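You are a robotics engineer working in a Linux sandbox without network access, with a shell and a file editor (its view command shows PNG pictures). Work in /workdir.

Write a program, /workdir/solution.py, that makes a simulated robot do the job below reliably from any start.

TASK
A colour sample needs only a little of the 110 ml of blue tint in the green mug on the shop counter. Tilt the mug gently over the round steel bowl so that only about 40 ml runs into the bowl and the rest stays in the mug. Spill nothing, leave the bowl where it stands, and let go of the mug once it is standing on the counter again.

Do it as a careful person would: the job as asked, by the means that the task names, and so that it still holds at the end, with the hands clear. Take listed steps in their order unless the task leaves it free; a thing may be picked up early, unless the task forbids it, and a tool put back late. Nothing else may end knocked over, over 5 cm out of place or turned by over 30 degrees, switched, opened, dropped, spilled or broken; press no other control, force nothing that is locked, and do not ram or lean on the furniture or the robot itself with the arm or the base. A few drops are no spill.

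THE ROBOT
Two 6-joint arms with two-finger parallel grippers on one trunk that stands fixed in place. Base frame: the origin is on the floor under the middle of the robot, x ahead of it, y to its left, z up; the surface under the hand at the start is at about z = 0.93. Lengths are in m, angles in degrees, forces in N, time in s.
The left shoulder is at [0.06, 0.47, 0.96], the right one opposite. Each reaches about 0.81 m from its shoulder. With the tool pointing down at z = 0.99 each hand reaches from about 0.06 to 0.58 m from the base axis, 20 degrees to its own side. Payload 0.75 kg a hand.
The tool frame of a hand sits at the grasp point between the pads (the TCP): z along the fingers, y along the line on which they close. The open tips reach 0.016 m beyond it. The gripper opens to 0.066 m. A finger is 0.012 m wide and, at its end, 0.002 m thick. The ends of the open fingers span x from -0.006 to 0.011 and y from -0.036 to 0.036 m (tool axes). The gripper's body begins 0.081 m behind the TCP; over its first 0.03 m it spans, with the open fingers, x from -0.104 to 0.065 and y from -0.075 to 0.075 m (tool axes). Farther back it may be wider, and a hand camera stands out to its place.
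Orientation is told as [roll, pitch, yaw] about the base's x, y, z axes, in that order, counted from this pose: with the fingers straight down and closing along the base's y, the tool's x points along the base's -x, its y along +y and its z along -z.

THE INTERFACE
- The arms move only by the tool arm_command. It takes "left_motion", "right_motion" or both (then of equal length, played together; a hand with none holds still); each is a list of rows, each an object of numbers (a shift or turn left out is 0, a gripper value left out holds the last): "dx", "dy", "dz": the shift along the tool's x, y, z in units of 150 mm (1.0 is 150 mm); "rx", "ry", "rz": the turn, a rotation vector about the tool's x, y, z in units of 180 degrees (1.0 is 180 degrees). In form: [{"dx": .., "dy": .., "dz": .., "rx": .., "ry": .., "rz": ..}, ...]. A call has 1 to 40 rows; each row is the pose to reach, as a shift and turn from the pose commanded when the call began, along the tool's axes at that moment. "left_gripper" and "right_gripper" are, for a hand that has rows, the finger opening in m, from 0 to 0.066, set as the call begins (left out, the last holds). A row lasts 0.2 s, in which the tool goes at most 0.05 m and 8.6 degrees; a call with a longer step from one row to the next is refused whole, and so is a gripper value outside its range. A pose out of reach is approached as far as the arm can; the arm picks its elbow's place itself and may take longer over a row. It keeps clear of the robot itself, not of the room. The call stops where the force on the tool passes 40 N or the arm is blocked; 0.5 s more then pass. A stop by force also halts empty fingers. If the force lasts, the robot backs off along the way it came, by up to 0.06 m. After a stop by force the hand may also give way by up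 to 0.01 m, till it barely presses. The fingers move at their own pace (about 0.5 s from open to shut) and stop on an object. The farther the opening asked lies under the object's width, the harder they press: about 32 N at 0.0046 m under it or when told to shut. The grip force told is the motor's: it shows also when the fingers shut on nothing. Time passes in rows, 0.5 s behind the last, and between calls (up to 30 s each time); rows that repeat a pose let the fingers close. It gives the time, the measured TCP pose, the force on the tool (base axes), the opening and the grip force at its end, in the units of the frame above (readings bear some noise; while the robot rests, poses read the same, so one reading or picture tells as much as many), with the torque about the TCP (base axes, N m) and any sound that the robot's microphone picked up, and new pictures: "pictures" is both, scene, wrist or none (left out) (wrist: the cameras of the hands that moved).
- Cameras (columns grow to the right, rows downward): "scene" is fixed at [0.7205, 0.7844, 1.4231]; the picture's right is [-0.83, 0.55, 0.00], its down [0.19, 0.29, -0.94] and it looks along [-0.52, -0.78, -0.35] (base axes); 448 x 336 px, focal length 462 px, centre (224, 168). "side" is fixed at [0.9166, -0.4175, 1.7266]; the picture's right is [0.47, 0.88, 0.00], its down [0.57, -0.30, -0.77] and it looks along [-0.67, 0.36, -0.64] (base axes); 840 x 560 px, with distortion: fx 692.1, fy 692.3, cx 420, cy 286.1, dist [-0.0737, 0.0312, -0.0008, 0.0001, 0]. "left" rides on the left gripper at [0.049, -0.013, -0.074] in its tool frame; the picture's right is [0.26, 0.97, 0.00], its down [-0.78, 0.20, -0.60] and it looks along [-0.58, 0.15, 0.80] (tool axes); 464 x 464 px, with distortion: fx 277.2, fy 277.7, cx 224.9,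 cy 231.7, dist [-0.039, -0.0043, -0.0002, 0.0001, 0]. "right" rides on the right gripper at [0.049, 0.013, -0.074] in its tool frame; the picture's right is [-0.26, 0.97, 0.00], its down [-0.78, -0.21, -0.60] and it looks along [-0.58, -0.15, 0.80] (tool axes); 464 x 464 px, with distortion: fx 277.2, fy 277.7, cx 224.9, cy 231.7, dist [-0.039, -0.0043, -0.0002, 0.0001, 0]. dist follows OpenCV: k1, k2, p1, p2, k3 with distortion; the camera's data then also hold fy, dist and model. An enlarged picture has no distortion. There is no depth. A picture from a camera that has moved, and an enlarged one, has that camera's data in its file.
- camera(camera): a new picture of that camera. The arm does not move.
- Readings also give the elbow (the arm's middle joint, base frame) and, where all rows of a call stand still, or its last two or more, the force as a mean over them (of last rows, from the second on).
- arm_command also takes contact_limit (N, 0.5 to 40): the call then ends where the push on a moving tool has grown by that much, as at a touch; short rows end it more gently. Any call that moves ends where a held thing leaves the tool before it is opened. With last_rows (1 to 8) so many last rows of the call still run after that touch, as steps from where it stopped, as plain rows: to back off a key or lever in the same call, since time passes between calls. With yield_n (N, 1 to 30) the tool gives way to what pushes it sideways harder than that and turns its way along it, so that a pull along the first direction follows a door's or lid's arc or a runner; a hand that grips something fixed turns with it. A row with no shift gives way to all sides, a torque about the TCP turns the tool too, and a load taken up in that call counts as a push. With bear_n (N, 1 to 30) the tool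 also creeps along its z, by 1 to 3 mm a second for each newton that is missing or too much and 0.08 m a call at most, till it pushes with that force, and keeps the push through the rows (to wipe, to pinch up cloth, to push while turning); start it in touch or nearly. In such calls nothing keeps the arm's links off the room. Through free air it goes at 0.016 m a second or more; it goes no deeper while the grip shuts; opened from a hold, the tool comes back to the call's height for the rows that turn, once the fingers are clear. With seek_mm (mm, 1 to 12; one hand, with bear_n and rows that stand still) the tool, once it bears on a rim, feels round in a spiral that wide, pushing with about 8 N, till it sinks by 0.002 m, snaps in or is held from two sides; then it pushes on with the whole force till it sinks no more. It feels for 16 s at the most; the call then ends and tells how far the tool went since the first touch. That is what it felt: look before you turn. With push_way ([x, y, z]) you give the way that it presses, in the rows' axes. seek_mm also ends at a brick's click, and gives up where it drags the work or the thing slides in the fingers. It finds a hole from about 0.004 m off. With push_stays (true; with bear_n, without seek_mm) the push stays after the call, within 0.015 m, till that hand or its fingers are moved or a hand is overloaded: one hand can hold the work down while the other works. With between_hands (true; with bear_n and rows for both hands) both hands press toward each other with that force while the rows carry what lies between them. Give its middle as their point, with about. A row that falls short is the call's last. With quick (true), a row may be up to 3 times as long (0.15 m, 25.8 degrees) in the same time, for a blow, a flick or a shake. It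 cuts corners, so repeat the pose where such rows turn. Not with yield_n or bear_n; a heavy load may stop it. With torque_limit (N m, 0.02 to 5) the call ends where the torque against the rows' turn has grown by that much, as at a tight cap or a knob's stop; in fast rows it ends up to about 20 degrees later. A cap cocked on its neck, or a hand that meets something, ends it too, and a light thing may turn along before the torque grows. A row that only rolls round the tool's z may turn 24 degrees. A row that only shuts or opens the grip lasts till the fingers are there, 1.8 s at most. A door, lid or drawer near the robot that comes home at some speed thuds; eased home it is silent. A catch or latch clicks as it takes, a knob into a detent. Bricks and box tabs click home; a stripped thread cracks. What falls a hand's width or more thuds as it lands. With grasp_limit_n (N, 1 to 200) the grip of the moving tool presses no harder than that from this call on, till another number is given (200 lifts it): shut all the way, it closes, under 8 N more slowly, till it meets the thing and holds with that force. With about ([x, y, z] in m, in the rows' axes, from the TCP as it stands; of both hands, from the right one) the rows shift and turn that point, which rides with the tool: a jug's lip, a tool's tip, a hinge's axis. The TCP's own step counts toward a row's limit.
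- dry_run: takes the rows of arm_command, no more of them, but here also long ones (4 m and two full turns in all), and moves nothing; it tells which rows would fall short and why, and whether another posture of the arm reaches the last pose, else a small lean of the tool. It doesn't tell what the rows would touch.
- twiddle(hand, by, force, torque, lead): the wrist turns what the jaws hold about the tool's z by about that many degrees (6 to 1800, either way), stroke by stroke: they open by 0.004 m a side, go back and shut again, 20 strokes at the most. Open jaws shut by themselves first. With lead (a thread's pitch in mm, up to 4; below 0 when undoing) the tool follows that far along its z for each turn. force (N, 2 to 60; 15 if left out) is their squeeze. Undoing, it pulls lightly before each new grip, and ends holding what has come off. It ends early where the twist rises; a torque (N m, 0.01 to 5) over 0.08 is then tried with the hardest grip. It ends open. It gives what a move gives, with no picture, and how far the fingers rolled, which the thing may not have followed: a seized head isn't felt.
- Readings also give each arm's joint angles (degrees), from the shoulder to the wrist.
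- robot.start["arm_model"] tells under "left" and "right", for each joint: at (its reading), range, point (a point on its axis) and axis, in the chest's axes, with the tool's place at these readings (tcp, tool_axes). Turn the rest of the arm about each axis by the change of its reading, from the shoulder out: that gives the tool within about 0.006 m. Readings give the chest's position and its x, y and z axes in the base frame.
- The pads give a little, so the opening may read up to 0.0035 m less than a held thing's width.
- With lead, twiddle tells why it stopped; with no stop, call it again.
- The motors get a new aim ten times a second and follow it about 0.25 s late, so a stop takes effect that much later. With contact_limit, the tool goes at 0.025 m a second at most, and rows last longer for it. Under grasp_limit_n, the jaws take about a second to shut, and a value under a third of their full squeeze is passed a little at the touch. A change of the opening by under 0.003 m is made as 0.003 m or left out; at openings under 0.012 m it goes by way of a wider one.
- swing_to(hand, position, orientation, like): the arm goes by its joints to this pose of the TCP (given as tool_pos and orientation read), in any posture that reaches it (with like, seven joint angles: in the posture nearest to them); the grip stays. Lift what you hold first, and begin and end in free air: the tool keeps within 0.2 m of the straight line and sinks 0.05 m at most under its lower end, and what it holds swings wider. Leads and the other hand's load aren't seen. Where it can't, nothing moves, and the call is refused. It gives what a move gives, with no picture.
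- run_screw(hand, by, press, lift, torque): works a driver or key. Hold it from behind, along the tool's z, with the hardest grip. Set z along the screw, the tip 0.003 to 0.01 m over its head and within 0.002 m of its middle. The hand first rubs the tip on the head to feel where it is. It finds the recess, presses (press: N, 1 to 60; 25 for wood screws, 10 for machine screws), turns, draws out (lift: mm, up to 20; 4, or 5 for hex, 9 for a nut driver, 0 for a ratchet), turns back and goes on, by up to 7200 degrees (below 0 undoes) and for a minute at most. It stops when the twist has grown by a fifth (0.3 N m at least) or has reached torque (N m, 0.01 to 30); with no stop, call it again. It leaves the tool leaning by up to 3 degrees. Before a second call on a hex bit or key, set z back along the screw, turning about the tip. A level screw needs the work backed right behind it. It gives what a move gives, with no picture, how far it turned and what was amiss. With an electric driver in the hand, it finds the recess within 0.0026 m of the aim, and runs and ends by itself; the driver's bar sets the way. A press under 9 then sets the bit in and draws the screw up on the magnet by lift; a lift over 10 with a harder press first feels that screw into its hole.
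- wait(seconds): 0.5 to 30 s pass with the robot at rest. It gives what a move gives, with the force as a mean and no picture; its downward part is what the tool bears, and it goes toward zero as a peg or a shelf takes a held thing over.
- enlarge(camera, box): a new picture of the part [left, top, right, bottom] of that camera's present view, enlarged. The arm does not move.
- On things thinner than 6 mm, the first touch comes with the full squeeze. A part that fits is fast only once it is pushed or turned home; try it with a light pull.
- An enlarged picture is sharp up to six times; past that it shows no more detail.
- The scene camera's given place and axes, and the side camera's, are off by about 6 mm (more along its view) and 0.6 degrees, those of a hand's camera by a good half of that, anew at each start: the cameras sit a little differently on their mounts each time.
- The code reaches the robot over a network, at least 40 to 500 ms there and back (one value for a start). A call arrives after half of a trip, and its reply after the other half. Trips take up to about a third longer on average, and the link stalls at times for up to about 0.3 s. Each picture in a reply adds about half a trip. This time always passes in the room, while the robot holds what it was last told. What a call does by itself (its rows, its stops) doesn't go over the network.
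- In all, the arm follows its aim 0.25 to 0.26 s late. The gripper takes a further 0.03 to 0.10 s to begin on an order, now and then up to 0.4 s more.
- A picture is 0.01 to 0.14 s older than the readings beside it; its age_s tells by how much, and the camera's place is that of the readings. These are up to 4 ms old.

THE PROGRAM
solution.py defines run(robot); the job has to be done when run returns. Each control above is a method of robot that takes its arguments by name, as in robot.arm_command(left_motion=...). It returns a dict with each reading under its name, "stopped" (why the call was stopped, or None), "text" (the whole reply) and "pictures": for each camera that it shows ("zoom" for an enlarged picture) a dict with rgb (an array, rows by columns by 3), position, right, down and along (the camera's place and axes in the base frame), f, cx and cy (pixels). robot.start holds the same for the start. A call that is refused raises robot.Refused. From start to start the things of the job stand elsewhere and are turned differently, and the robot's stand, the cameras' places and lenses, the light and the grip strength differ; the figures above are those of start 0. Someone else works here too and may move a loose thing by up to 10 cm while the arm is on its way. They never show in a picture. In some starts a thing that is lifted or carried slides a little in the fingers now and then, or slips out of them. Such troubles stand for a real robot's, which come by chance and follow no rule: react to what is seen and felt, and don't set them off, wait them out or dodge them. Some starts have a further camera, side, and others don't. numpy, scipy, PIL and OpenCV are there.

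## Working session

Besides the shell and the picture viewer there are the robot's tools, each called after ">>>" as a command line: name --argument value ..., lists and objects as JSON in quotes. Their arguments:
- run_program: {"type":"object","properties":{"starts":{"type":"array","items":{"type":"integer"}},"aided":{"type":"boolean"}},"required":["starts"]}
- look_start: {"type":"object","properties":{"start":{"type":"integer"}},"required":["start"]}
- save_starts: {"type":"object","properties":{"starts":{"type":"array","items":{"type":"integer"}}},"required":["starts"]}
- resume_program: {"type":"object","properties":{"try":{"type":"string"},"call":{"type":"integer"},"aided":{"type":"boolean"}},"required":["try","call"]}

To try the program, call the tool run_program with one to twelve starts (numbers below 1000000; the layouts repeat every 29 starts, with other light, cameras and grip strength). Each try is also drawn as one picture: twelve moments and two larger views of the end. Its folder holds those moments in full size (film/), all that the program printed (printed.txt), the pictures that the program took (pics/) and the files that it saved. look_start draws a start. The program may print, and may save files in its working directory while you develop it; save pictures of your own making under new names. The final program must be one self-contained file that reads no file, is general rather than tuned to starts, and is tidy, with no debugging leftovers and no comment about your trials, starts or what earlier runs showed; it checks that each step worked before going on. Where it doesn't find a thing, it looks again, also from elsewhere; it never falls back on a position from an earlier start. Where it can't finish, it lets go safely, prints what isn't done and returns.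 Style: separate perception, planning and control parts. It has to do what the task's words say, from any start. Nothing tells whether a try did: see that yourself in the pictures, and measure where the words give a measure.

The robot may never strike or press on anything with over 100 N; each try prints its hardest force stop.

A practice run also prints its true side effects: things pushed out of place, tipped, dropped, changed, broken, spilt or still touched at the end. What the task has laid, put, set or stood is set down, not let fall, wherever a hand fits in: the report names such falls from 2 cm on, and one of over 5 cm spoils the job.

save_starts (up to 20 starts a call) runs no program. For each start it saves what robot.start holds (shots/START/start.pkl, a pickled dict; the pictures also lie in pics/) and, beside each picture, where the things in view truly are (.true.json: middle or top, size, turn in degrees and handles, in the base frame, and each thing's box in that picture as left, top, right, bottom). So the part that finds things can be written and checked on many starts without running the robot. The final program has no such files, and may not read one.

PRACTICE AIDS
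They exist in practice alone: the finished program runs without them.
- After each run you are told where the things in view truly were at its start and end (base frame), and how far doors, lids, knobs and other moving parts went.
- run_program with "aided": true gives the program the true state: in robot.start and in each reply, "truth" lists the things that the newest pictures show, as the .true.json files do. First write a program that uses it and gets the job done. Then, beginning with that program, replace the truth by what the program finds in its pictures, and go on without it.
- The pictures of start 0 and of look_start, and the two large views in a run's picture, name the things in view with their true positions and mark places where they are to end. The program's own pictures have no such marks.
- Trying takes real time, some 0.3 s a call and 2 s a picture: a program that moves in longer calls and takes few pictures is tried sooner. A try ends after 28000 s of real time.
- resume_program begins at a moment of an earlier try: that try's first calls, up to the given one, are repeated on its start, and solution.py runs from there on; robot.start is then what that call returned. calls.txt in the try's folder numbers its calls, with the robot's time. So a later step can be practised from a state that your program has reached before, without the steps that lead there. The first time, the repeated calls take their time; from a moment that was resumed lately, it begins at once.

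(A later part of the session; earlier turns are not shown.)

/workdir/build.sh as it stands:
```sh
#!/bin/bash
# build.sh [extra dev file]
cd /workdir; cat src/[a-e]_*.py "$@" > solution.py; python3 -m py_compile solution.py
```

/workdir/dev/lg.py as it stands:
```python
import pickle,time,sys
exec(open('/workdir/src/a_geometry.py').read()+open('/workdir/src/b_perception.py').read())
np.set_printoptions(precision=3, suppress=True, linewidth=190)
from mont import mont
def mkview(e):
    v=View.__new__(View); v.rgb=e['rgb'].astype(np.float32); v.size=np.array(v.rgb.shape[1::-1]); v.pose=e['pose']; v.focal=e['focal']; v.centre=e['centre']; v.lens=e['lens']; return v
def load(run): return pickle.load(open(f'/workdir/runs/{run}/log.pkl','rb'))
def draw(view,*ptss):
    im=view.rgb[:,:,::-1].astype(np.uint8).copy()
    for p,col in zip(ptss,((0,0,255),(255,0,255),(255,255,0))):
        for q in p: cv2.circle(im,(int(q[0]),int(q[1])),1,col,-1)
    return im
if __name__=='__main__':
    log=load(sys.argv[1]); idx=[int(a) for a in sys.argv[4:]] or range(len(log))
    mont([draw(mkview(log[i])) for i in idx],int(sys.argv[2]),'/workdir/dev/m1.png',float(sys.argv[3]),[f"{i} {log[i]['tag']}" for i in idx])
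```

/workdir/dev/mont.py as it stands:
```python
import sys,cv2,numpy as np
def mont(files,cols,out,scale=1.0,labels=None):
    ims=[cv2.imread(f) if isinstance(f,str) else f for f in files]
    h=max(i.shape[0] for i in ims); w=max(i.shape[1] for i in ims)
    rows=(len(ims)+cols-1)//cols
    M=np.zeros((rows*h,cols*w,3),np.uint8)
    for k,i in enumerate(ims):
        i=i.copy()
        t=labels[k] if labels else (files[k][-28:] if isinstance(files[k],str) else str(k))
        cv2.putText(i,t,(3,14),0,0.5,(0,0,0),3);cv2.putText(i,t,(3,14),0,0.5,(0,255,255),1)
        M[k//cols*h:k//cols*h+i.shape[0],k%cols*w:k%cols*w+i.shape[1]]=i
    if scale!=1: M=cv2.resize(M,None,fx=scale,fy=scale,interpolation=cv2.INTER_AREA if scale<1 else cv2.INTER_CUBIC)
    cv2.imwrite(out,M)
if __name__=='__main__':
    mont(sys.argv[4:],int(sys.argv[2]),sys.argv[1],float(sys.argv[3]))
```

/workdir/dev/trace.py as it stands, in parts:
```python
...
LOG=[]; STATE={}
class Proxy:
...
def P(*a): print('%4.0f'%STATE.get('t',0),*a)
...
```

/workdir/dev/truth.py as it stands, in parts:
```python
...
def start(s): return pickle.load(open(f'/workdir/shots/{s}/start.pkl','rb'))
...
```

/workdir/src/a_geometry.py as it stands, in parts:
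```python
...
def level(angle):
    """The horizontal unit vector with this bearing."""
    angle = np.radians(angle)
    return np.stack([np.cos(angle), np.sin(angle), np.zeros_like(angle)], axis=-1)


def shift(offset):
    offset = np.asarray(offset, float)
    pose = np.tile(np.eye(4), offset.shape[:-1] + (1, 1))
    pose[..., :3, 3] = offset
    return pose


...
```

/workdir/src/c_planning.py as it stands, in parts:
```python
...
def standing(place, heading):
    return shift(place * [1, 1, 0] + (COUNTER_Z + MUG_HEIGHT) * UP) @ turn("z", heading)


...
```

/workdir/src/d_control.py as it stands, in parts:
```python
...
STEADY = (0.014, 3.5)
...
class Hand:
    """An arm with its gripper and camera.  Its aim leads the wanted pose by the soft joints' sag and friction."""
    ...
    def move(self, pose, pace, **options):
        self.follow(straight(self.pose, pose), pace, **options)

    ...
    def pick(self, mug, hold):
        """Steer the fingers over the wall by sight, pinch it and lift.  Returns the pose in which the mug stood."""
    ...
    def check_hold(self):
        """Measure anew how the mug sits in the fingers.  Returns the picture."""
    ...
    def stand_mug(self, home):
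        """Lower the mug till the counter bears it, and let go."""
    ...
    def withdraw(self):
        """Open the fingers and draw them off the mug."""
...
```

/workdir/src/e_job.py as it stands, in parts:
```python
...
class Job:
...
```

```bash
cd /workdir; head -c 2500 runs/011_start6/printed.txt; echo; head -75 runs/011_start0/calls.txt | cut -c1-170 | sed -n 20,75p
```

```text
  18 bowl [ 0.348 -0.04   1.   ] [array([ 0.342, -0.045]), array([ 0.34 , -0.033])]
  31 mug left [0.356 0.278] hdl -64 V 101.0 rest 61.0
  31 plan left score 12.1 az 165 False
  36   servo [-1.  1.  0.] lean 2.0 F15
  40   servo [ 2.  0. -1.] lean 2.1 F8
  43   servo [ 2.  1. -0.] lean 1.9 F7
  45   servo [0. 0. 0.] lean 1.9 F7
  48   hold r34.6 d10.2 lean -25.2/-0.6 az176 w7.1 tilt 1.6 true 2 F10 q [  40  -13  117  -23   65 -116]
  53   hold r35.3 d10.1 lean -22.4/-3.6 az175 w6.9 tilt 3.2 true 4 F13 q [  40  -15  111  -22   71 -119]
  53 BOWL MOVED [ 0.359 -0.033  1.   ]
  59   hold r35.5 d9.7 lean -22.5/-3.2 az174 w6.9 tilt 14.4 true 16 F19 q [  54   -4   98  -33   72 -123]
  63   hold r35.8 d6.7 lean -19.4/-4.3 az178 w6.2 tilt 29.6 true 30 F20 q [  62    8   83  -42   68 -133]
  67   hold r35.5 d6.2 lean -19.7/-3.9 az177 w6.2 tilt 39.4 true 40 F26 q [  66   22   62  -45   62 -149]
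  69 BOWL MOVED [ 0.348 -0.04   1.   ]
  74   hold r35.7 d6.3 lean -19.7/-4.0 az178 w6.2 tilt 40.0 true 41 F21 q [  66   22   63  -46   61 -149]
  76   hold r35.7 d6.0 lean -19.7/-3.9 az177 w6.2 tilt 39.8 true 41 F28 q [  67   22   61  -45   62 -150]
  78   hold r35.8 d6.1 lean -19.8/-3.8 az177 w6.2 tilt 40.0 true 41 F6 q [  67   22   61  -45   62 -151]
  80 stance lip 125 heading 180 inset 0 [40. 49. 58. 67. 76.]
  85   hold r36.4 d4.5 lean -20.0/-3.4 az176 w6.2 tilt 40.0 true 41 F4 q [  67   22   61  -45   62 -151]
  85 GAUGE V 86.3 seen 0.27 tilt 44.9 up [5.  1.2]
  89   hold r35.7 d5.7 lean -19.8/-3.8 az177 w6.2 tilt 53.8 true 55 F24 q [  71   21   76  -68   55 -133]
 100   hold r36.3 d5.4 lean -20.0/-3.2 az175 w6.0 tilt 66.2 true 67 F24 q [  74   20   85  -89   58 -116]
 109 TIP want 66.2 reached 66.2
 111   hold r36.0 d5.5 lean -19.7/-4.0 az178 w6.0 tilt 39.6 true 41 F28 q [  67   22   61  -45   62 -152]
 111 GAUGE V 80.5 seen 0.27 tilt 44.8 up [5.3 1.1]
 118   hold r35.7 d5.9 lean -19.8/-3.9 az178 w6.0 tilt 53.4 true 54 F26 q [  71   21   75  -68   56 -133]
 130   hold r36.6 d5.6 lean -19.9/-3.1 az175 w6.0 tilt 71.7 true 72 F24 q [  75   20   88  -96   60 -110]
 140 TIP want 71.2 reached 71.7
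 142   hold r36.0 d4.5 lean -19.9/-3.4 az176 w6.0 tilt 39.8 true 41 F27 q [  67   23   61  -45   62 -151]
 142 GAUGE V 56.9 seen 0.23 tilt 45.3 up [5.5 1. ]
 148   hold r36.5 d1.3 lean -23.7/-5.4 az-179 w5.5 tilt 50.3 true 51 F25 q [  71   21   76  -68   56 -134]
 161   hold r37.4 d0.3 lean -24.1/-4.3 az179 w5.5 tilt 73.4 true 74 F23 q [  75   19   93 -106   61 -102]
 171 TIP want
20 31.5 s enlarge
21 34.0 s arm_command
22 34.2 s enlarge
23 35.7 s arm_command
24 35.9 s enlarge
25 37.8 s arm_command
26 37.9 s enlarge
27 40.9 s arm_command
28 42.4 s arm_command
29 42.5 s enlarge
30 42.8 s enlarge
31 44.8 s arm_command
32 47.8 s arm_command
33 49.5 s arm_command
34 53.9 s arm_command
35 54.0 s camera
36 55.2 s enlarge
37 55.5 s camera
38 56.5 s enlarge
39 62.5 s arm_command
40 62.7 s camera
41 63.4 s enlarge
42 63.7 s enlarge
43 68.6 s arm_command
44 68.8 s enlarge
45 71.5 s arm_command
46 71.6 s enlarge
47 74.2 s arm_command
48 74.3 s enlarge
49 75.9 s arm_command
50 76.0 s enlarge
51 78.0 s arm_command
52 78.1 s enlarge
53 80.6 s arm_command
54 82.3 s arm_command
55 82.4 s enlarge
56 82.7 s enlarge
57 83.1 s camera
58 84.1 s enlarge
59 88.2 s arm_command
60 90.2 s arm_command
61 90.4 s enlarge
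62 90.6 s enlarge
63 92.6 s arm_command
64 95.6 s arm_command
65 97.3 s arm_command
66 102.3 s arm_command
67 102.5 s camera
68 103.2 s enlarge
69 103.5 s camera
70 104.6 s enlarge
71 110.6 s arm_command
72 110.7 s camera
73 111.5 s enlarge
74 111.7 s camera
75 112.5 s enlarge
```

```bash
cd /workdir/dev; python3 - <<'E'
from lg import *
log=load('011_start0')[:16]
mont([draw(mkview(e)) for e in log],6,'m1.png',0.6,[f"{i} {e['tag']} {e['t']:.0f}" for i,e in enumerate(log)])
log=load('011_start6')
mont([draw(mkview(e)) for e in log],8,'m2.png',0.5,[f"{i} {e['tag']} {e['t']:.0f}" for i,e in enumerate(log)])
E
```

```text
(no output)
```

View /workdir/dev/m1.png

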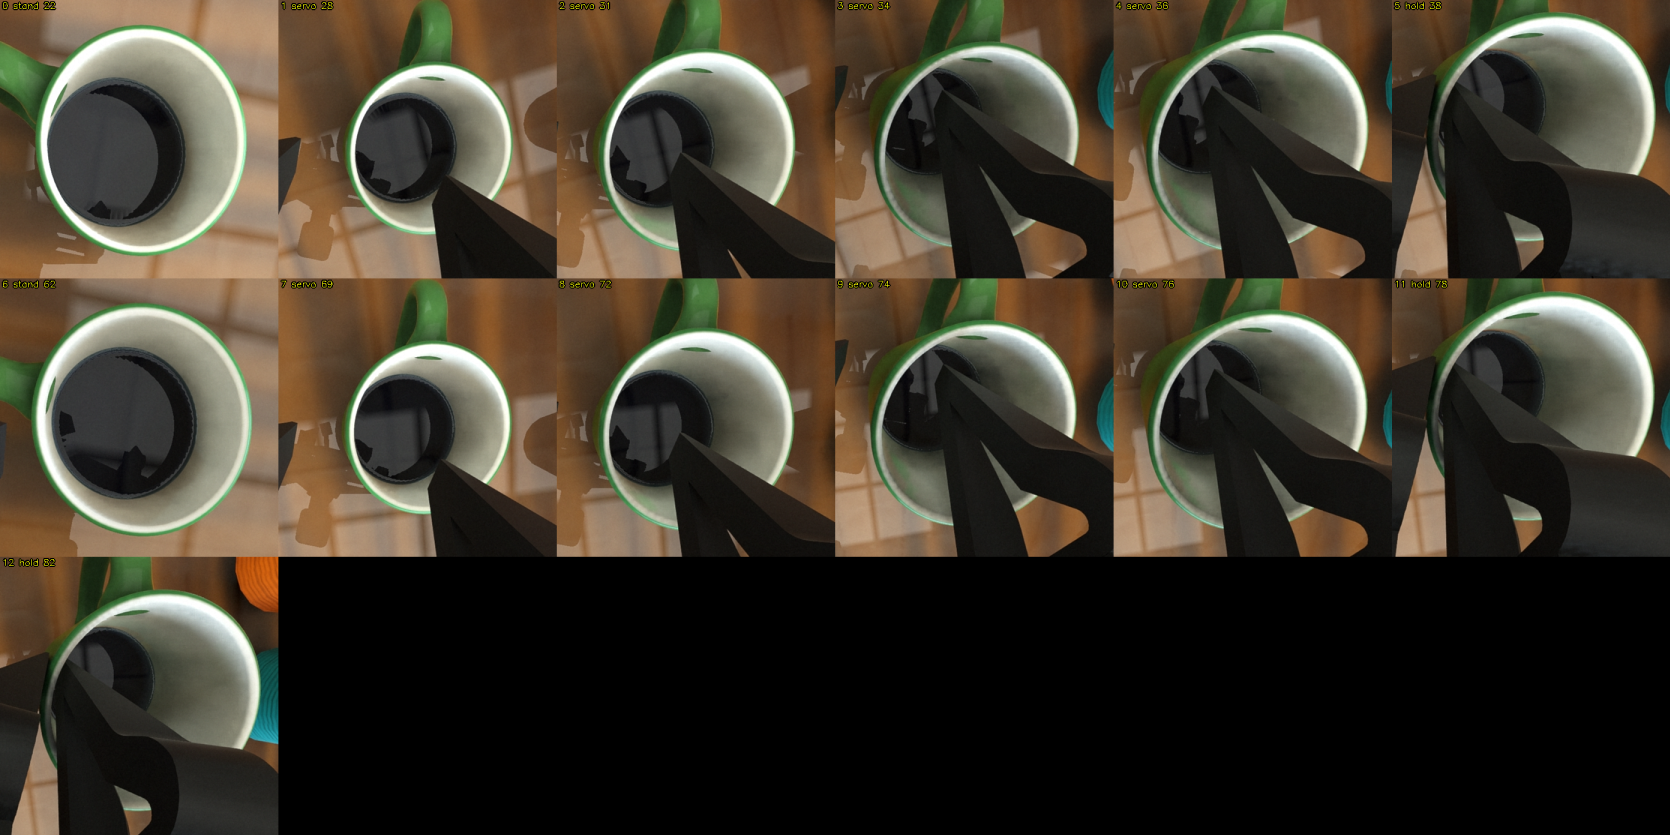

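View /workdir/dev/m2.png

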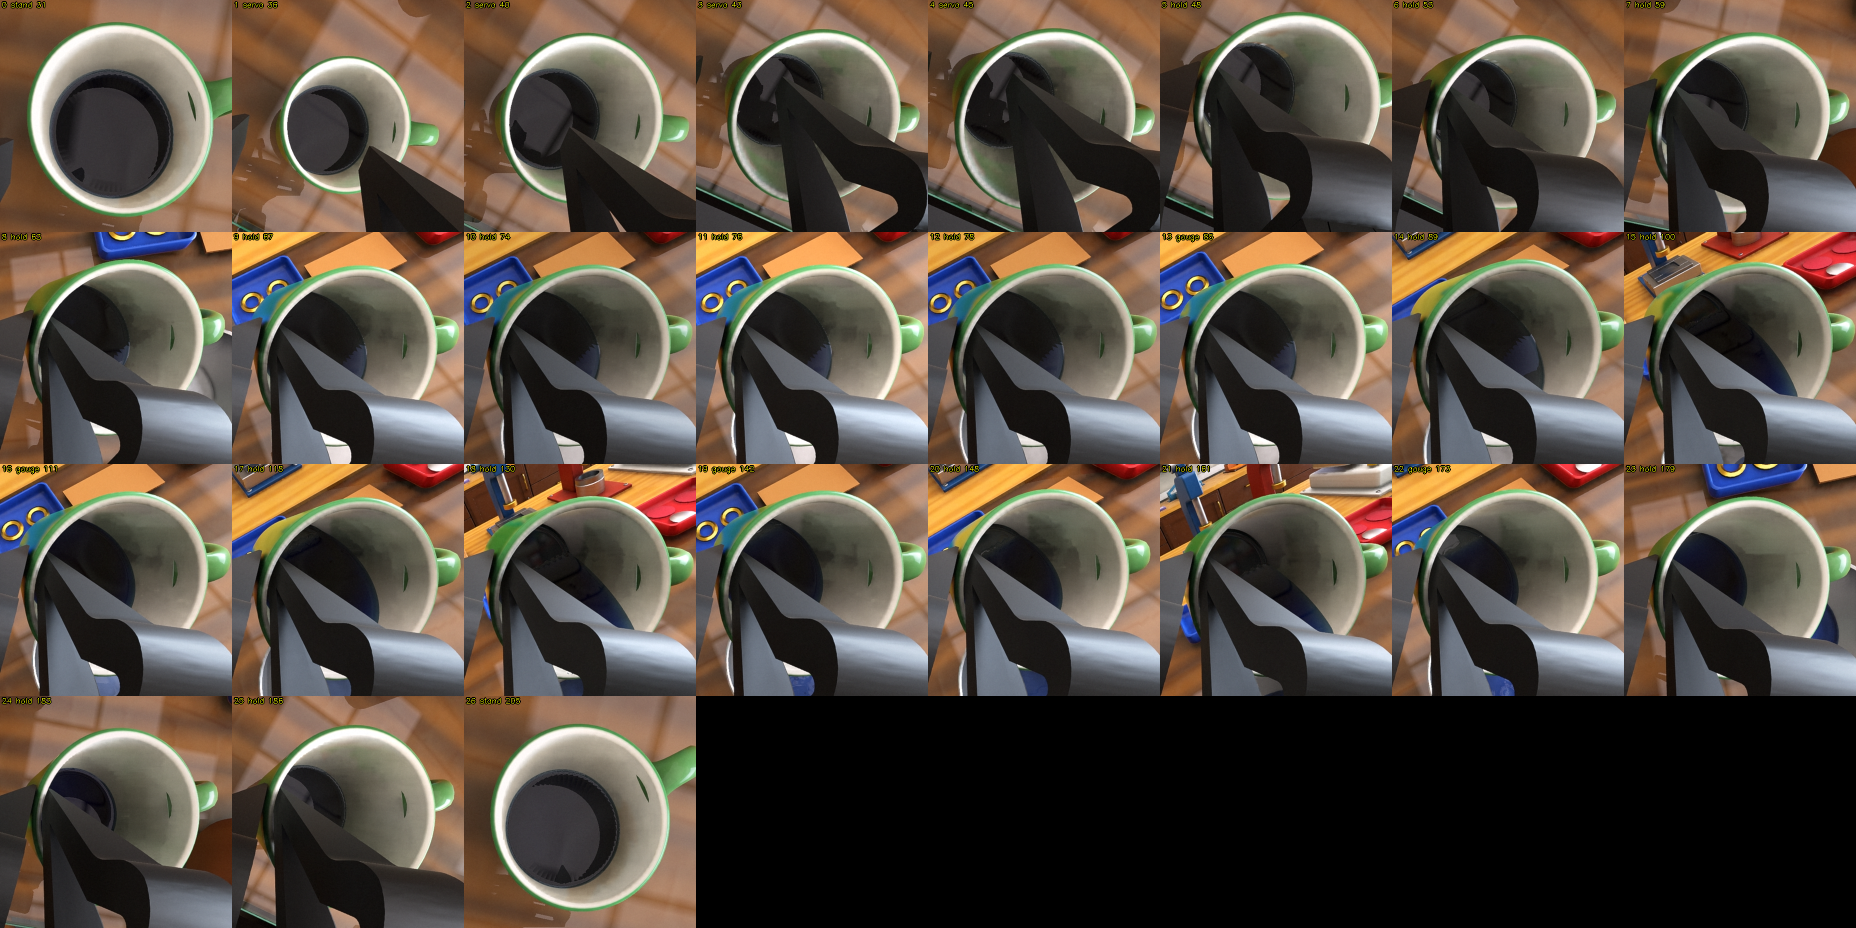

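```bash
cd /workdir; for r in 007_start0 009_start6 008_start6; do echo "== $r"; grep -v '^\.$' runs/$r/printed.txt | cut -c1-150 | head -40; done; cat dev/cfg.py
```

```text
== 007_start0
fk check [-0.0001  0.0001  0.0004]
  t 3.7 err [ 4.3 -3.4 -4.7] [0.1 1.2 0.4] off [ 0.2 -2.1  0.6  0.2 -0.7  0. ] s [ 1. -1.  1. -1. -1.  1.] q [ 23.  -3.  89.  27.  72. 130.] F 18 w 0.
look [([0.403, 0.245, 0.977], 70.0, 0)]
lookzoom [([0.403, 0.245, 0.977], 70.0, 0)]
  t 5.8 err [-1.5  0.7  2.6] [-0.2 -0.5  0. ] off [-0.1 -0.2  0.2  0.5 -0.6 -0.1] s [-1.  1.  1.  1. -1. -1.] q [ 20.  -1.  97.  30.  64. 120.] F 8 w 
hover [([0.403, 0.245, 0.977], 70.0, 0)]
  t 8.5 err [ 0.7 -0.1  0.3] [-0.3 -0.   0.3] off [ 0.1 -0.2  0.2  0.1 -0.4 -0. ] s [-1.  1.  1.  1. -1. -1.] q [ 20.   2. 105.  34.  54. 114.] F 8 w 
down [([0.403, 0.245, 0.977], 70.0, 0)]
shut [([0.407, 0.247, 0.979], 71.0, 4)]
  t 13.0 err [ -0.8   1.4 -11.9] [ 1.5  1.3 -0.3] off [ 0.1 -2.4 -0.8  0.5 -0.1  0.4] s [ 0. -1. -1. -1.  1.  1.] q [ 20.   1. 100.  30.  61. 119.] F 
  t 14.2 err [ 0.2 -0.4 -1.4] [-0.   0.1  0.1] off [-0.3 -2.6 -1.   0.9 -0.4  0.2] s [-1. -1. -1.  1. -1. -0.] q [ 20.   0. 100.  31.  60. 118.] F 11 
lift [([0.407, 0.236, 1.011], 80.0, 12)]
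  t 17.5 err [-0.2  0.2  2.4] [ 0.1 -0.5 -0.1] off [ 0.1 -2.4 -0.2  0.6 -0.4  0.2] s [ 1. -1.  1. -1. -1. -1.] q [ 24.  -9. 109.  26.  41. 113.] F 17 
th20 [([0.423, 0.235, 1.026], 78.0, 28)]
  t 23.1 err [-1.5 -0.1  0.5] [-0.4  0.2  0. ] off [ 0.1 -2.1 -0.4 -0.5 -0.5  0.8] s [ 1. -1.  1. -1. -1. -1.] q [ 30. -16. 122.  22.  18. 109.] F 16 
th40 [([0.431, 0.238, 1.031], 78.0, 45)]
  t 27.3 err [0.1 0.3 0.7] [-0.5  0.5  0.3] off [ 0.3 -2.  -0.3 -3.  -0.8  3.1] s [ 1. -1.  1. -1. -1.  1.] q [ 32. -18. 128.  12.   4. 114.] F 15 w 0
th50 [([0.435, 0.24, 1.032], 78.0, 54)]
  t 32.2 err [-1.7 -2.2 -3. ] [ 0.3  0.7 -0.9] off [   0.4   -2.2   -0.2 -171.4    5.4  171.8] s [ 1. -1.  1. -1.  1.  1.] q [ 34. -18. 132.  23.  -2.
th55 [([0.433, 0.24, 1.028], 77.0, 58)]
  t 36.1 err [-15.8 -26.3   0.7] [-2.7  5.7 -8.1] off [  0.9  -2.3   2.3  81.7  23.8 -83.3] s [ 1. -1.  1. -1.  1.  1.] q [ 35. -19. 133. -49.  -7. 17
th60 [([0.413, 0.209, 1.03], 70.0, 59)]
Traceback (most recent call last):
  File "solution.py", line 165, in run
    L.follow([pose(th0+(th-th0)*f) for f in ease(n)]); th0=th
    ~~~~~~~~^^^^^^^^^^^^^^^^^^^^^^^^^^^^^^^^^^^^^^^^^
  File "solution.py", line 129, in follow
    r=s.play(out,**kw); s.want=poses[-1]
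  File "solution.py", line 26, in play
    s.last=s.r.arm_command(**a,**k); s.p,s.R=ch[-1]
           ~~~~~~~~~~~~~~~^^^^^^^^^
== 009_start6
lookout  true 0 w 0.066 F 15 q [ 58. -39.  88.  -0.  88. -14.]
[-0.     0.    -0.001]
lo_bowl  true 0 w 0.066 F 15 q [ 58. -39.  88.  -0.  88. -14.]
lookout  true 0 w 0.066 F 5 q [ 60. -38.  88.  -3.  89. -12.]
[0.004 0.002 0.008]
lo_bowl  true 0 w 0.066 F 5 q [ 60. -38.  88.  -3.  89. -12.]
plan 25.063560440490676 40.0 140.0
pretop sup 0.99 tilt 0.3 tcp [ 5.8  0.  94.9] toolz [ 21. -26.] true 0 w 0.066 F 6 q [ 24. -19. 104.  17.  64. 152.]
preobl sup 0.64 tilt 2.2 tcp [51.1 -0.  68.1] toolz [  3.6 -32.9] true 0 w 0.066 F 6 q [ 15. -15. 106.  22.  61. 139.]
hover sup 0.64 tilt 2.5 tcp [34.3  0.  41.5] toolz [  4.6 -33.8] true 0 w 0.04 F 16 q [ 17. -17. 113.  24.  55. 138.]
down sup 0.62 tilt 1.8 tcp [ 31.5  -0.  -12. ] toolz [  3.9 -35.8] true 0 w 0.04 F 8 q [ 17. -15. 123.  30.  44. 131.]
down sup 0.59 tilt 1.7 tcp [ 34.7  -0.  -16.9] toolz [  3.2 -35. ] true 0 w 0.04 F 7 q [ 17. -15. 123.  29.  43. 132.]
shut sup 0.51 tilt 3.7 tcp [ 31.1   0.  -17.4] toolz [  7.6 -33.5] true 2 w 0.012 F 7 q [ 18. -15. 123.  28.  43. 133.]
lift sup 0.55 tilt 14.7 tcp [ 33.7   0.  -14.8] toolz [ -2.9 -22.1] true 13 w 0.0064 F 12 q [ 17. -17. 118.  26.  49. 137.]
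level sup 0.55 tilt 2.3 tcp [ 34.1  -0.  -15.2] toolz [ -2.9 -22.1] true 1 w 0.0064 F 17 q [ 19. -11. 107.  16.  65. 142.]
carry 26.628408335564615
th40 sup 0.61 tilt 40.6 tcp [ 34.   -0.  -11.9] toolz [ -2.9 -17.9] true 39 w 0.0055 F 17 q [38.  9. 77. 29. 56. 84.]
monitor  true 39 w 0.066 F 5 q [ 60. -38.  88.  -3.  89. -12.]
th50 sup 0.59 tilt 49.2 tcp [ 34.7  -0.  -12.9] toolz [ -3.  -17.7] true 48 w 0.0055 F 21 q [40.  2. 89. 28. 41. 80.]
th56 sup 0.59 tilt 55.9 tcp [ 34.5   0.  -12.8] toolz [ -2.7 -17.7] true 55 w 0.0055 F 19 q [40. -1. 96. 35. 32. 72.]
th60 sup 0.59 tilt 60.3 tcp [ 34.5   0.  -12.6] toolz [ -2.7 -17.6] true 59 w 0.0055 F 19 q [ 40.  -3. 101.  43.  26.  62.]
th63 sup 0.57 tilt 62.7 tcp [ 34.5   0.  -12.7] toolz [ -2.5 -17.7] true 61 w 0.0055 F 19 q [ 40.  -4. 104.  52.  23.  53.]
th66 sup 0.55 tilt 65.8 tcp [ 34.3  -0.  -13. ] toolz [ -2.7 -17.4] true 64 w 0.0055 F 19 q [ 40.  -5. 107.  61.  20.  42.]
th69 sup 0.54 tilt 69.1 tcp [ 34.8   0.  -12.6] toolz [ -2.5 -17.7] true 68 w 0.0055 F 18 q [ 40.  -6. 110.  78.  18.  24.]
th72 sup 0.53 tilt 71.1 tcp [ 34.9   0.  -12.6] toolz [ -2.3 -17.6] true 70 w 0.0055 F 19 q [ 40.  -6. 113.  92.  18.   9.]
th75 sup 0.43 tilt 74.6 tcp [ 34.6   0.  -12.6] toolz [ -2.3 -17.7] true 73 w 0.0055 F 18 q [ 40.  -6. 117. 112.  19. -11.]
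th78 sup 0.48 tilt 77.1 tcp [ 34.7   0.  -12.6] toolz [ -2.1 -17.6] true 75 w 0.0055 F 17 q [ 40.  -7. 119. 123.  21. -23.]
monitor  true 75 w 0.066 F 5 q [ 60. -38.  88.  -3.  89. -12.]
th78 sup 0.46 tilt 77.8 tcp [ 35.8   0.  -12.3] toolz [ -2.1 -17.1] true 76 w 0.0055 F 7 q [ 40.  -7. 119. 125.  22. -25.]
monitor  true 76 w 0.066 F 5 q [ 60. -38.  88.  -3.  89. -12.]
th74 sup 0.53 tilt 73.7 tcp [ 33.7   0.  -12.3] toolz [ -2.2 -17.5] true 72 w 0.0053 F 15 q [ 41.  -7. 115. 104.  18.  -4.]
th56 sup 0.64 tilt 55.3 tcp [ 33.7   0.  -12.4] toolz [ -2.2 -17.5] true 54 w 0.0053 F 20 q [40. -1. 96. 36. 33. 70.]
th40 sup 0.66 tilt 39.2 tcp [ 33.7  -0.  -12.6] toolz [ -2.4 -17.5] true 38 w 0.0053 F 23 q [40.  8. 76. 21. 56. 90.]
back sup 0.56 tilt 4.6 tcp [ 34.5   0.  -11.5] toolz [ -2.8 -14.6] true 3 w 0.0048 F 5 q [ 21.  -9. 104.  12.  69. 144.]
set sup 0.54 tilt 2.0 tcp [ 34.4  -0.  -11.6] toolz [ -2.3 -15.1] true 0 w 0.0048 F 19 q [ 21.  -6. 107.  12.  66. 142.]
open sup 0.66 tilt 2.1 tcp [ 34.5  -0.  -11.7] toolz [ -2.4 -14.9] true 0 w 0.0398 F 1 q [ 21.  -6. 107.  12.  66. 142.]
hover2 sup 0.79 tilt 2.5 tcp [34.5 -0.  37.9] toolz [ -2.2 -13.6] true 0 w 0.0398 F 9 q [ 21.  -6.  97.  12.  78. 145.]
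posttop sup 1.00 tilt 0.3 tcp [  4.7   0.  104.2] toolz [ 19.1 -28.2] true 0 w 0.066 F 16 q [ 24. -20. 103.  16.  65. 151.]
postobl sup 0.63 tilt 2.1 tcp [50.9 -0.  70.3] toolz [  4. -33.] true 0 w 0.066 F 6 q [ 15. -15. 106.  22.  62. 139.]

== 008_start6
lookout  true 0 w 0.066 F 16 q [ 42. -22.  92.   0. 114. -20.]
[-0.001 -0.    -0.   ]
lo_bowl  true 0 w 0.066 F 16 q [ 42. -22.  92.   0. 114. -20.]
lookout  true 0 w 0.066 F 16 q [ 42. -22.  92.  -1. 114. -20.]
[0.003 0.001 0.007]
lo_bowl  true 0 w 0.066 F 16 q [ 42. -22.  92.  -1. 114. -20.]
plan 19.298776003552664 40.0 140.0
pretop sup 0.98 tilt 0.3 tcp [ 4.5  0.  93.5] toolz [ -9.3 -33.4] true 0 w 0.066 F 7 q [ 24. -20. 106.  17.  64. 150.]
preobl sup 0.64 tilt 2.3 tcp [53.9  0.  64.9] toolz [  2.3 -32.8] true 0 w 0.066 F 6 q [ 14. -15. 107.  23.  61. 138.]
hover sup 0.64 tilt 2.2 tcp [37.  0. 38.] toolz [  0.7 -34.7] true 0 w 0.04 F 14 q [ 16. -17. 115.  25.  54. 137.]
down sup 0.57 tilt 1.6 tcp [ 34.9  -0.  -15.9] toolz [  0.4 -35.8] true 0 w 0.04 F 8 q [ 16. -15. 123.  31.  44. 129.]
down sup 0.57 tilt 1.8 tcp [ 35.3  -0.  -17.1] toolz [  2.7 -35.7] true 0 w 0.0403 F 13 q [ 17. -15. 124.  30.  43. 130.]
down sup 0.58 tilt 4.6 tcp [ 35.5  -0.  -18.9] toolz [  3.  -32.6] true 3 w 0.0405 F 16 q [ 16. -15. 124.  30.  44. 130.]
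shut sup 0.48 tilt 9.8 tcp [ 30.5  -0.  -21.9] toolz [  9.6 -27.3] true 8 w 0.0124 F 11 q [ 16. -15. 124.  29.  44. 130.]
lift sup 0.47 tilt 1.9 tcp [34.4  0.  -5. ] toolz [ -4.6 -33.7] true 1 w 0.0069 F 15 q [ 16. -16. 118.  27.  50. 134.]
level sup 0.53 tilt 4.7 tcp [34.1  0.  -5.4] toolz [ -4.4 -33.6] true 3 w 0.0069 F 13 q [ 12. -16. 116.  33.  57. 124.]
carry 37.59901041967767
th40 sup 0.64 tilt 40.1 tcp [34.5 -0.  -4.1] toolz [ -4.3 -33.4] true 38 w 0.0069 F 16 q [33. 10. 77. 45. 61. 70.]
monitor  true 38 w 0.066 F 16 q [ 42. -22.  92.  -1. 114. -20.]
th50 sup 0.65 tilt 48.8 tcp [34.8 -0.  -4.9] toolz [ -3.8 -33.4] true 47 w 0.0069 F 22 q [33.  5. 89. 55. 50. 55.]
th56 sup 0.66 tilt 55.8 tcp [34.7  0.  -4.9] toolz [ -4.2 -33.3] true 54 w 0.0069 F 20 q [33.  1. 96. 63. 46. 43.]
th60 sup 0.61 tilt 59.3 tcp [34.7 -0.  -4.5] toolz [ -3.7 -33.4] true 57 w 0.0069 F 19 q [ 33.   0. 100.  70.  43.  34.]
th63 sup 0.59 tilt 62.4 tcp [34.6 -0.  -4.3] toolz [ -4.  -33.2] true 60 w 0.0069 F 20 q [ 32.  -1. 103.  76.  42.  27.]
th66 sup 0.57 tilt 65.4 tcp [34.5  0.  -4.4] toolz [ -3.7 -33.2] true 63 w 0.0069 F 18 q [ 32.  -2. 106.  83.  41.  19.]
th69 sup 0.57 tilt 68.2 tcp [34.8 -0.  -4.8] toolz [ -3.8 -33.2] true 66 w 0.0069 F 19 q [ 32.  -2. 109.  88.  41.  11.]
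th72 sup 0.56 tilt 71.2 tcp [34.6  0.  -4.6] toolz [ -3.8 -33.1] true 69 w 0.0069 F 18 q [ 32.  -3. 112.  95.  42.   3.]
monitor  true 69 w 0.066 F 16 q [ 42. -22.  92.  -1. 114. -20.]
th72 sup 0.56 tilt 71.5 tcp [34.3  0.  -4.3] toolz [ -4.  -32.9] true 69 w 0.0069 F 7 q [ 32.  -3. 112.  96.  41.   2.]
monitor  true 69 w 0.066 F 16 q [ 42. -22.  92.  -1. 114. -20.]
th68 sup 0.57 tilt 67.6 tcp [35.4 -0.  -4.1] toolz [ -4.7 -32.9] true 65 w 0.0069 F 16 q [ 32.  -3. 108.  88.  41.  13.]
th56 sup 0.67 tilt 54.9 tcp [33.8  0.  -4. ] toolz [ -4.3 -33. ] true 53 w 0.0069 F 19 q [33.  1. 96. 63. 46. 44.]
th40 sup 0.64 tilt 39.4 tcp [33.9  0.  -4.3] toolz [ -4.1 -33. ] true 38 w 0.0069 F 23 q [33.  9. 78. 45. 61. 70.]
back sup 0.53 tilt 4.7 tcp [34.3  0.  -4.1] toolz [ -4.6 -32.6] true 3 w 0.0069 F 4 q [ 13. -16. 115.  32.  57. 126.]
set sup 0.53 tilt 5.0 tcp [34.5 -0.  -4.4] toolz [ -4.4 -33.2] true 3 w 0.0069 F 14 q [ 12. -14. 120.  36.  52. 120.]
open sup 0.52 tilt 2.0 tcp [37.9  0.  -4. ] toolz [ -8.5 -34.8] true 0 w 0.0398 F 3 q [ 12. -14. 120.  36.  52. 120.]
hover2 sup 0.65 tilt 2.6 tcp [39.7 -0.  47. ] toolz [ -7.6 -33.4] true 0 w 0.0398 F 8 q [ 12. -15. 111.  31.  62. 128.]
posttop sup 1.00 tilt 0.3 tcp [ 8.   0.  98.6] toolz [  1.8 -34.6] true 0 w 0.0658 F 10 q [ 23. -20. 104.  17.  65. 150.]
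postobl sup 0.64 tilt 2.3 tcp [54.  0. 67.] toolz [  2.5 -33.3] true 0 w 0.0658 F 6 q [ 14. -16. 107.  23.  61. 137.]
CFG={6: (0.367, 0.26, 35, 0.017, 165, 78, False), 10: (0.345, 0.227, 35, 0.017, 135, 81, False), 14: (0.348, 0.364, 45, 0.013, 150, 102, False), 15: (0.437, 0.279, 35, 0.017, 150, 75, True), 5: (0.404, 0.392, 30, 0.019, 150, 75, False)}
```

```bash
cd /workdir; for r in 009_start5 009_start14 009_start15 009_start10; do echo "== $r"; grep -v '^\.$' runs/$r/printed.txt | grep -E '^(shut|lift|level|th|back|set)' | cut -c1-105 ; done; ls runs/011_start0 runs/011_start0/film
```

```text
== 009_start5
shut sup 0.48 tilt 4.9 tcp [ 34.4  -0.  -20.6] toolz [  3.9 -28.1] true 1 w 0.0101 F 6 q [ -4. -16. 123. 
lift sup 0.41 tilt 17.4 tcp [ 36.9   0.  -17.2] toolz [ -2.9 -16. ] true 15 w 0.0055 F 11 q [ -4. -17. 11
level sup 0.37 tilt 6.6 tcp [ 36.3   0.  -18.1] toolz [ -3.7 -14.7] true 2 w 0.0055 F 18 q [ -0. -12. 107
th40 sup 0.41 tilt 38.4 tcp [ 36.4  -0.  -17.1] toolz [ -2.3 -15.4] true 35 w 0.0051 F 10 q [22. -1. 89. 
th50 sup 0.39 tilt 47.5 tcp [ 36.7  -0.  -17.1] toolz [ -0.8 -14.9] true 44 w 0.0051 F 19 q [ 20.  -6. 10
th56 sup 0.36 tilt 53.6 tcp [ 36.7   0.  -17.2] toolz [  0.1 -15.4] true 51 w 0.0047 F 18 q [ 19.  -9. 10
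th60 sup 0.35 tilt 57.4 tcp [ 36.6   0.  -16.9] toolz [  0.2 -15.1] true 55 w 0.0047 F 17 q [ 19. -10. 11
th63 sup 0.34 tilt 59.8 tcp [ 36.2   0.  -17.3] toolz [  0.5 -15.2] true 59 w 0.0047 F 18 q [ 18. -11. 11
th66 sup 0.32 tilt 63.3 tcp [ 36.9  -0.  -17. ] toolz [  0.4 -14.9] true 62 w 0.0047 F 18 q [ 18. -12. 11
th69 sup 0.33 tilt 66.3 tcp [ 36.8  -0.  -17.3] toolz [  0.3 -14.8] true 65 w 0.0047 F 17 q [ 17. -12. 11
th72 sup 0.30 tilt 70.1 tcp [ 36.4   0.  -16.8] toolz [  0.1 -13.9] true 69 w 0.0047 F 16 q [ 16. -12. 12
th75 sup 0.30 tilt 73.0 tcp [ 36.7   0.  -16.9] toolz [  0.1 -14. ] true 72 w 0.0047 F 9 q [ 16. -12. 125
th75 sup 0.28 tilt 73.8 tcp [ 37.   -0.  -15.4] toolz [  0.5 -12.8] true 72 w 0.0047 F 3 q [ 16. -12. 125
th71 sup 0.30 tilt 68.5 tcp [ 35.3  -0.  -16.6] toolz [  0.  -14.1] true 67 w 0.0047 F 15 q [ 17. -12. 12
th56 sup 0.34 tilt 53.2 tcp [ 35.6   0.  -17.1] toolz [  0.2 -14.3] true 50 w 0.0047 F 19 q [ 19.  -9. 10
th40 sup 0.38 tilt 37.2 tcp [ 35.9   0.  -16.9] toolz [  0.1 -14.7] true 33 w 0.0047 F 21 q [21. -2. 90. 
back sup 0.34 tilt 5.6 tcp [ 36.5  -0.  -17.1] toolz [  0.4 -13.9] true 1 w 0.0047 F 3 q [  2. -12. 107. 
set sup 0.40 tilt 3.4 tcp [ 36.3   0.  -17.4] toolz [  0.9 -15.4] true 1 w 0.0047 F 21 q [  2. -10. 113. 
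== 009_start14
shut sup 0.64 tilt 7.6 tcp [ 30.3   0.  -13. ] toolz [ 11.6 -39.2] true 6 w 0.0137 F 9 q [ 46. -21. 133. 
lift sup 0.60 tilt 21.1 tcp [34.1  0.  -9. ] toolz [ -1.8 -27.3] true 19 w 0.0074 F 11 q [ 46. -24. 128. 
level sup 0.60 tilt 5.2 tcp [33.9  0.  -9.2] toolz [ -1.7 -27.4] true 2 w 0.0074 F 15 q [  37.  -24.  120
th40 sup 0.67 tilt 40.1 tcp [33.9 -0.  -9.1] toolz [ -1.7 -27. ] true 38 w 0.0074 F 17 q [  53.   -9.  10
th50 sup 0.67 tilt 49.5 tcp [34.5  0.  -8.7] toolz [ -0.8 -26.9] true 48 w 0.0074 F 2 q [  57.   -8.  107
th56 sup 0.66 tilt 55.6 tcp [34.7  0.  -8.7] toolz [ -0.8 -27. ] true 54 w 0.0074 F 3 q [  60.   -7.  110
th60 sup 0.67 tilt 59.3 tcp [34.9  0.  -8.3] toolz [ -0.5 -27. ] true 58 w 0.0074 F 3 q [  61.   -7.  111
th66 sup 0.67 tilt 65.6 tcp [35.3  0.  -8.1] toolz [ -0.1 -26.8] true 64 w 0.007 F 3 q [  63.   -4.  114.
th72 sup 0.65 tilt 71.4 tcp [34.7  0.  -9.1] toolz [ -0.7 -27.1] true 70 w 0.007 F 4 q [  64.   -2.  117.
th78 sup 0.66 tilt 77.2 tcp [34.6 -0.  -8.8] toolz [ -0.7 -27. ] true 76 w 0.007 F 2 q [  66.    0.  119.
th84 sup 0.66 tilt 83.3 tcp [34.6  0.  -8.3] toolz [ -0.2 -27. ] true 83 w 0.007 F 2 q [  67.    2.  121.
th90 sup 0.66 tilt 89.1 tcp [35.   0.  -8.8] toolz [ -0.3 -27. ] true 88 w 0.007 F 3 q [  68.    3.  121.
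th96 sup 0.68 tilt 94.8 tcp [34.7  0.  -8.4] toolz [ -0.3 -27. ] true 94 w 0.007 F 3 q [  68.    5.  121.
th102 sup 0.64 tilt 100.8 tcp [34.4  0.  -8.4] toolz [  0.1 -27. ] true 100 w 0.007 F 3 q [  68.    6.  1
th102 sup 0.65 tilt 101.2 tcp [34.4 -0.  -9.5] toolz [ -0.7 -27.5] true 100 w 0.007 F 2 q [  68.    6.  1
th98 sup 0.64 tilt 96.6 tcp [33.7  0.  -9. ] toolz [ -0.9 -27.5] true 96 w 0.007 F 11 q [  68.    6.  122
th56 sup 0.65 tilt 54.8 tcp [33.3  0.  -9.5] toolz [ -0.9 -26.8] true 53 w 0.007 F 12 q [  60.   -7.  109
th40 sup 0.66 tilt 39.3 tcp [ 33.1   0.  -10.1] toolz [ -1.2 -26. ] true 37 w 0.007 F 10 q [  53.   -9.  
back sup 0.59 tilt 5.0 tcp [34.2  0.  -8.8] toolz [ -2.  -25.9] true 2 w 0.007 F 4 q [  36.  -23.  119.  
set sup 0.61 tilt 3.9 tcp [33.9  0.  -9.2] toolz [ -0.9 -27.3] true 1 w 0.007 F 12 q [  35.  -22.  126.  
== 009_start15
shut sup 0.65 tilt 4.0 tcp [ 32.1   0.  -17.3] toolz [  6.3 -32.2] true 2 w 0.0114 F 4 q [ 46.  10.  95. 
lift sup 0.64 tilt 5.1 tcp [ 33.5   0.  -17.1] toolz [  3.2 -30.5] true 4 w 0.0094 F 13 q [ 46.   9.  89.
level sup 0.61 tilt 3.5 tcp [ 33.5   0.  -16.9] toolz [  3.2 -30.6] true 1 w 0.0094 F 20 q [ 44.   9.  86
th40 sup 0.57 tilt 48.8 tcp [ 34.9   0.  -14.1] toolz [ -2.  -17.6] true 48 w 0.0049 F 19 q [  65.   33. 
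th50 sup 0.56 tilt 49.8 tcp [ 38.9   0.  -12. ] toolz [ -1.4 -18. ] true 49 w 0.0049 F 14 q [  66.   49. 
== 009_start10
runs/011_start0:
calls.txt
film
film.png
log.pkl
pics
printed.txt
solution.py

runs/011_start0/film:
00_0s.png
01_54s.png
02_96s.png
03_160s.png
04_258s.png
05_408s.png
06_569s.png
07_787s.png
08_975s.png
09_1199s.png
10_1403s.png
11_1670s.png
```

```bash
cd /workdir; cat > dev/e8.py <<'E'

def run(robot):
    global LIFT
    LIFT=0.02
    j=Job(Proxy(robot))
    T=robot.start['truth']; T=T['things'] if isinstance(T,dict) else T
    m=[t for t in T if t['name']=='mug'][0]; b=[t for t in T if 'bowl' in t['name']][0]
    j.bowl=np.r_[b['centre'][:2],1.0]; j.mug=standing(np.r_[m['centre'][:2],1.025]-0.019*level(m['yaw']),m['yaw'])
    Hand.refit=_rf
    for k in range(2):
        try:
            h,plan=j.plan()
            j.home=h.pick(j.mug,plan.hold)
            base=h.pose
            for i in range(6):
                h.move(shift([0,-0.07*(i%2==0),0])@base,STEADY); h.check_hold(); print('      ff',h.reading[h.side+'_finger_force'])
            h.stand_mug(j.home)
        except Trouble as t:
            P('TROUBLE',t,h.opening,h.reading['text'][-500:]); h.withdraw()
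    pickle.dump(LOG,open('log.pkl','wb'))
E
./build.sh dev/trace.py dev/e8.py
```

```text
(no output)
```

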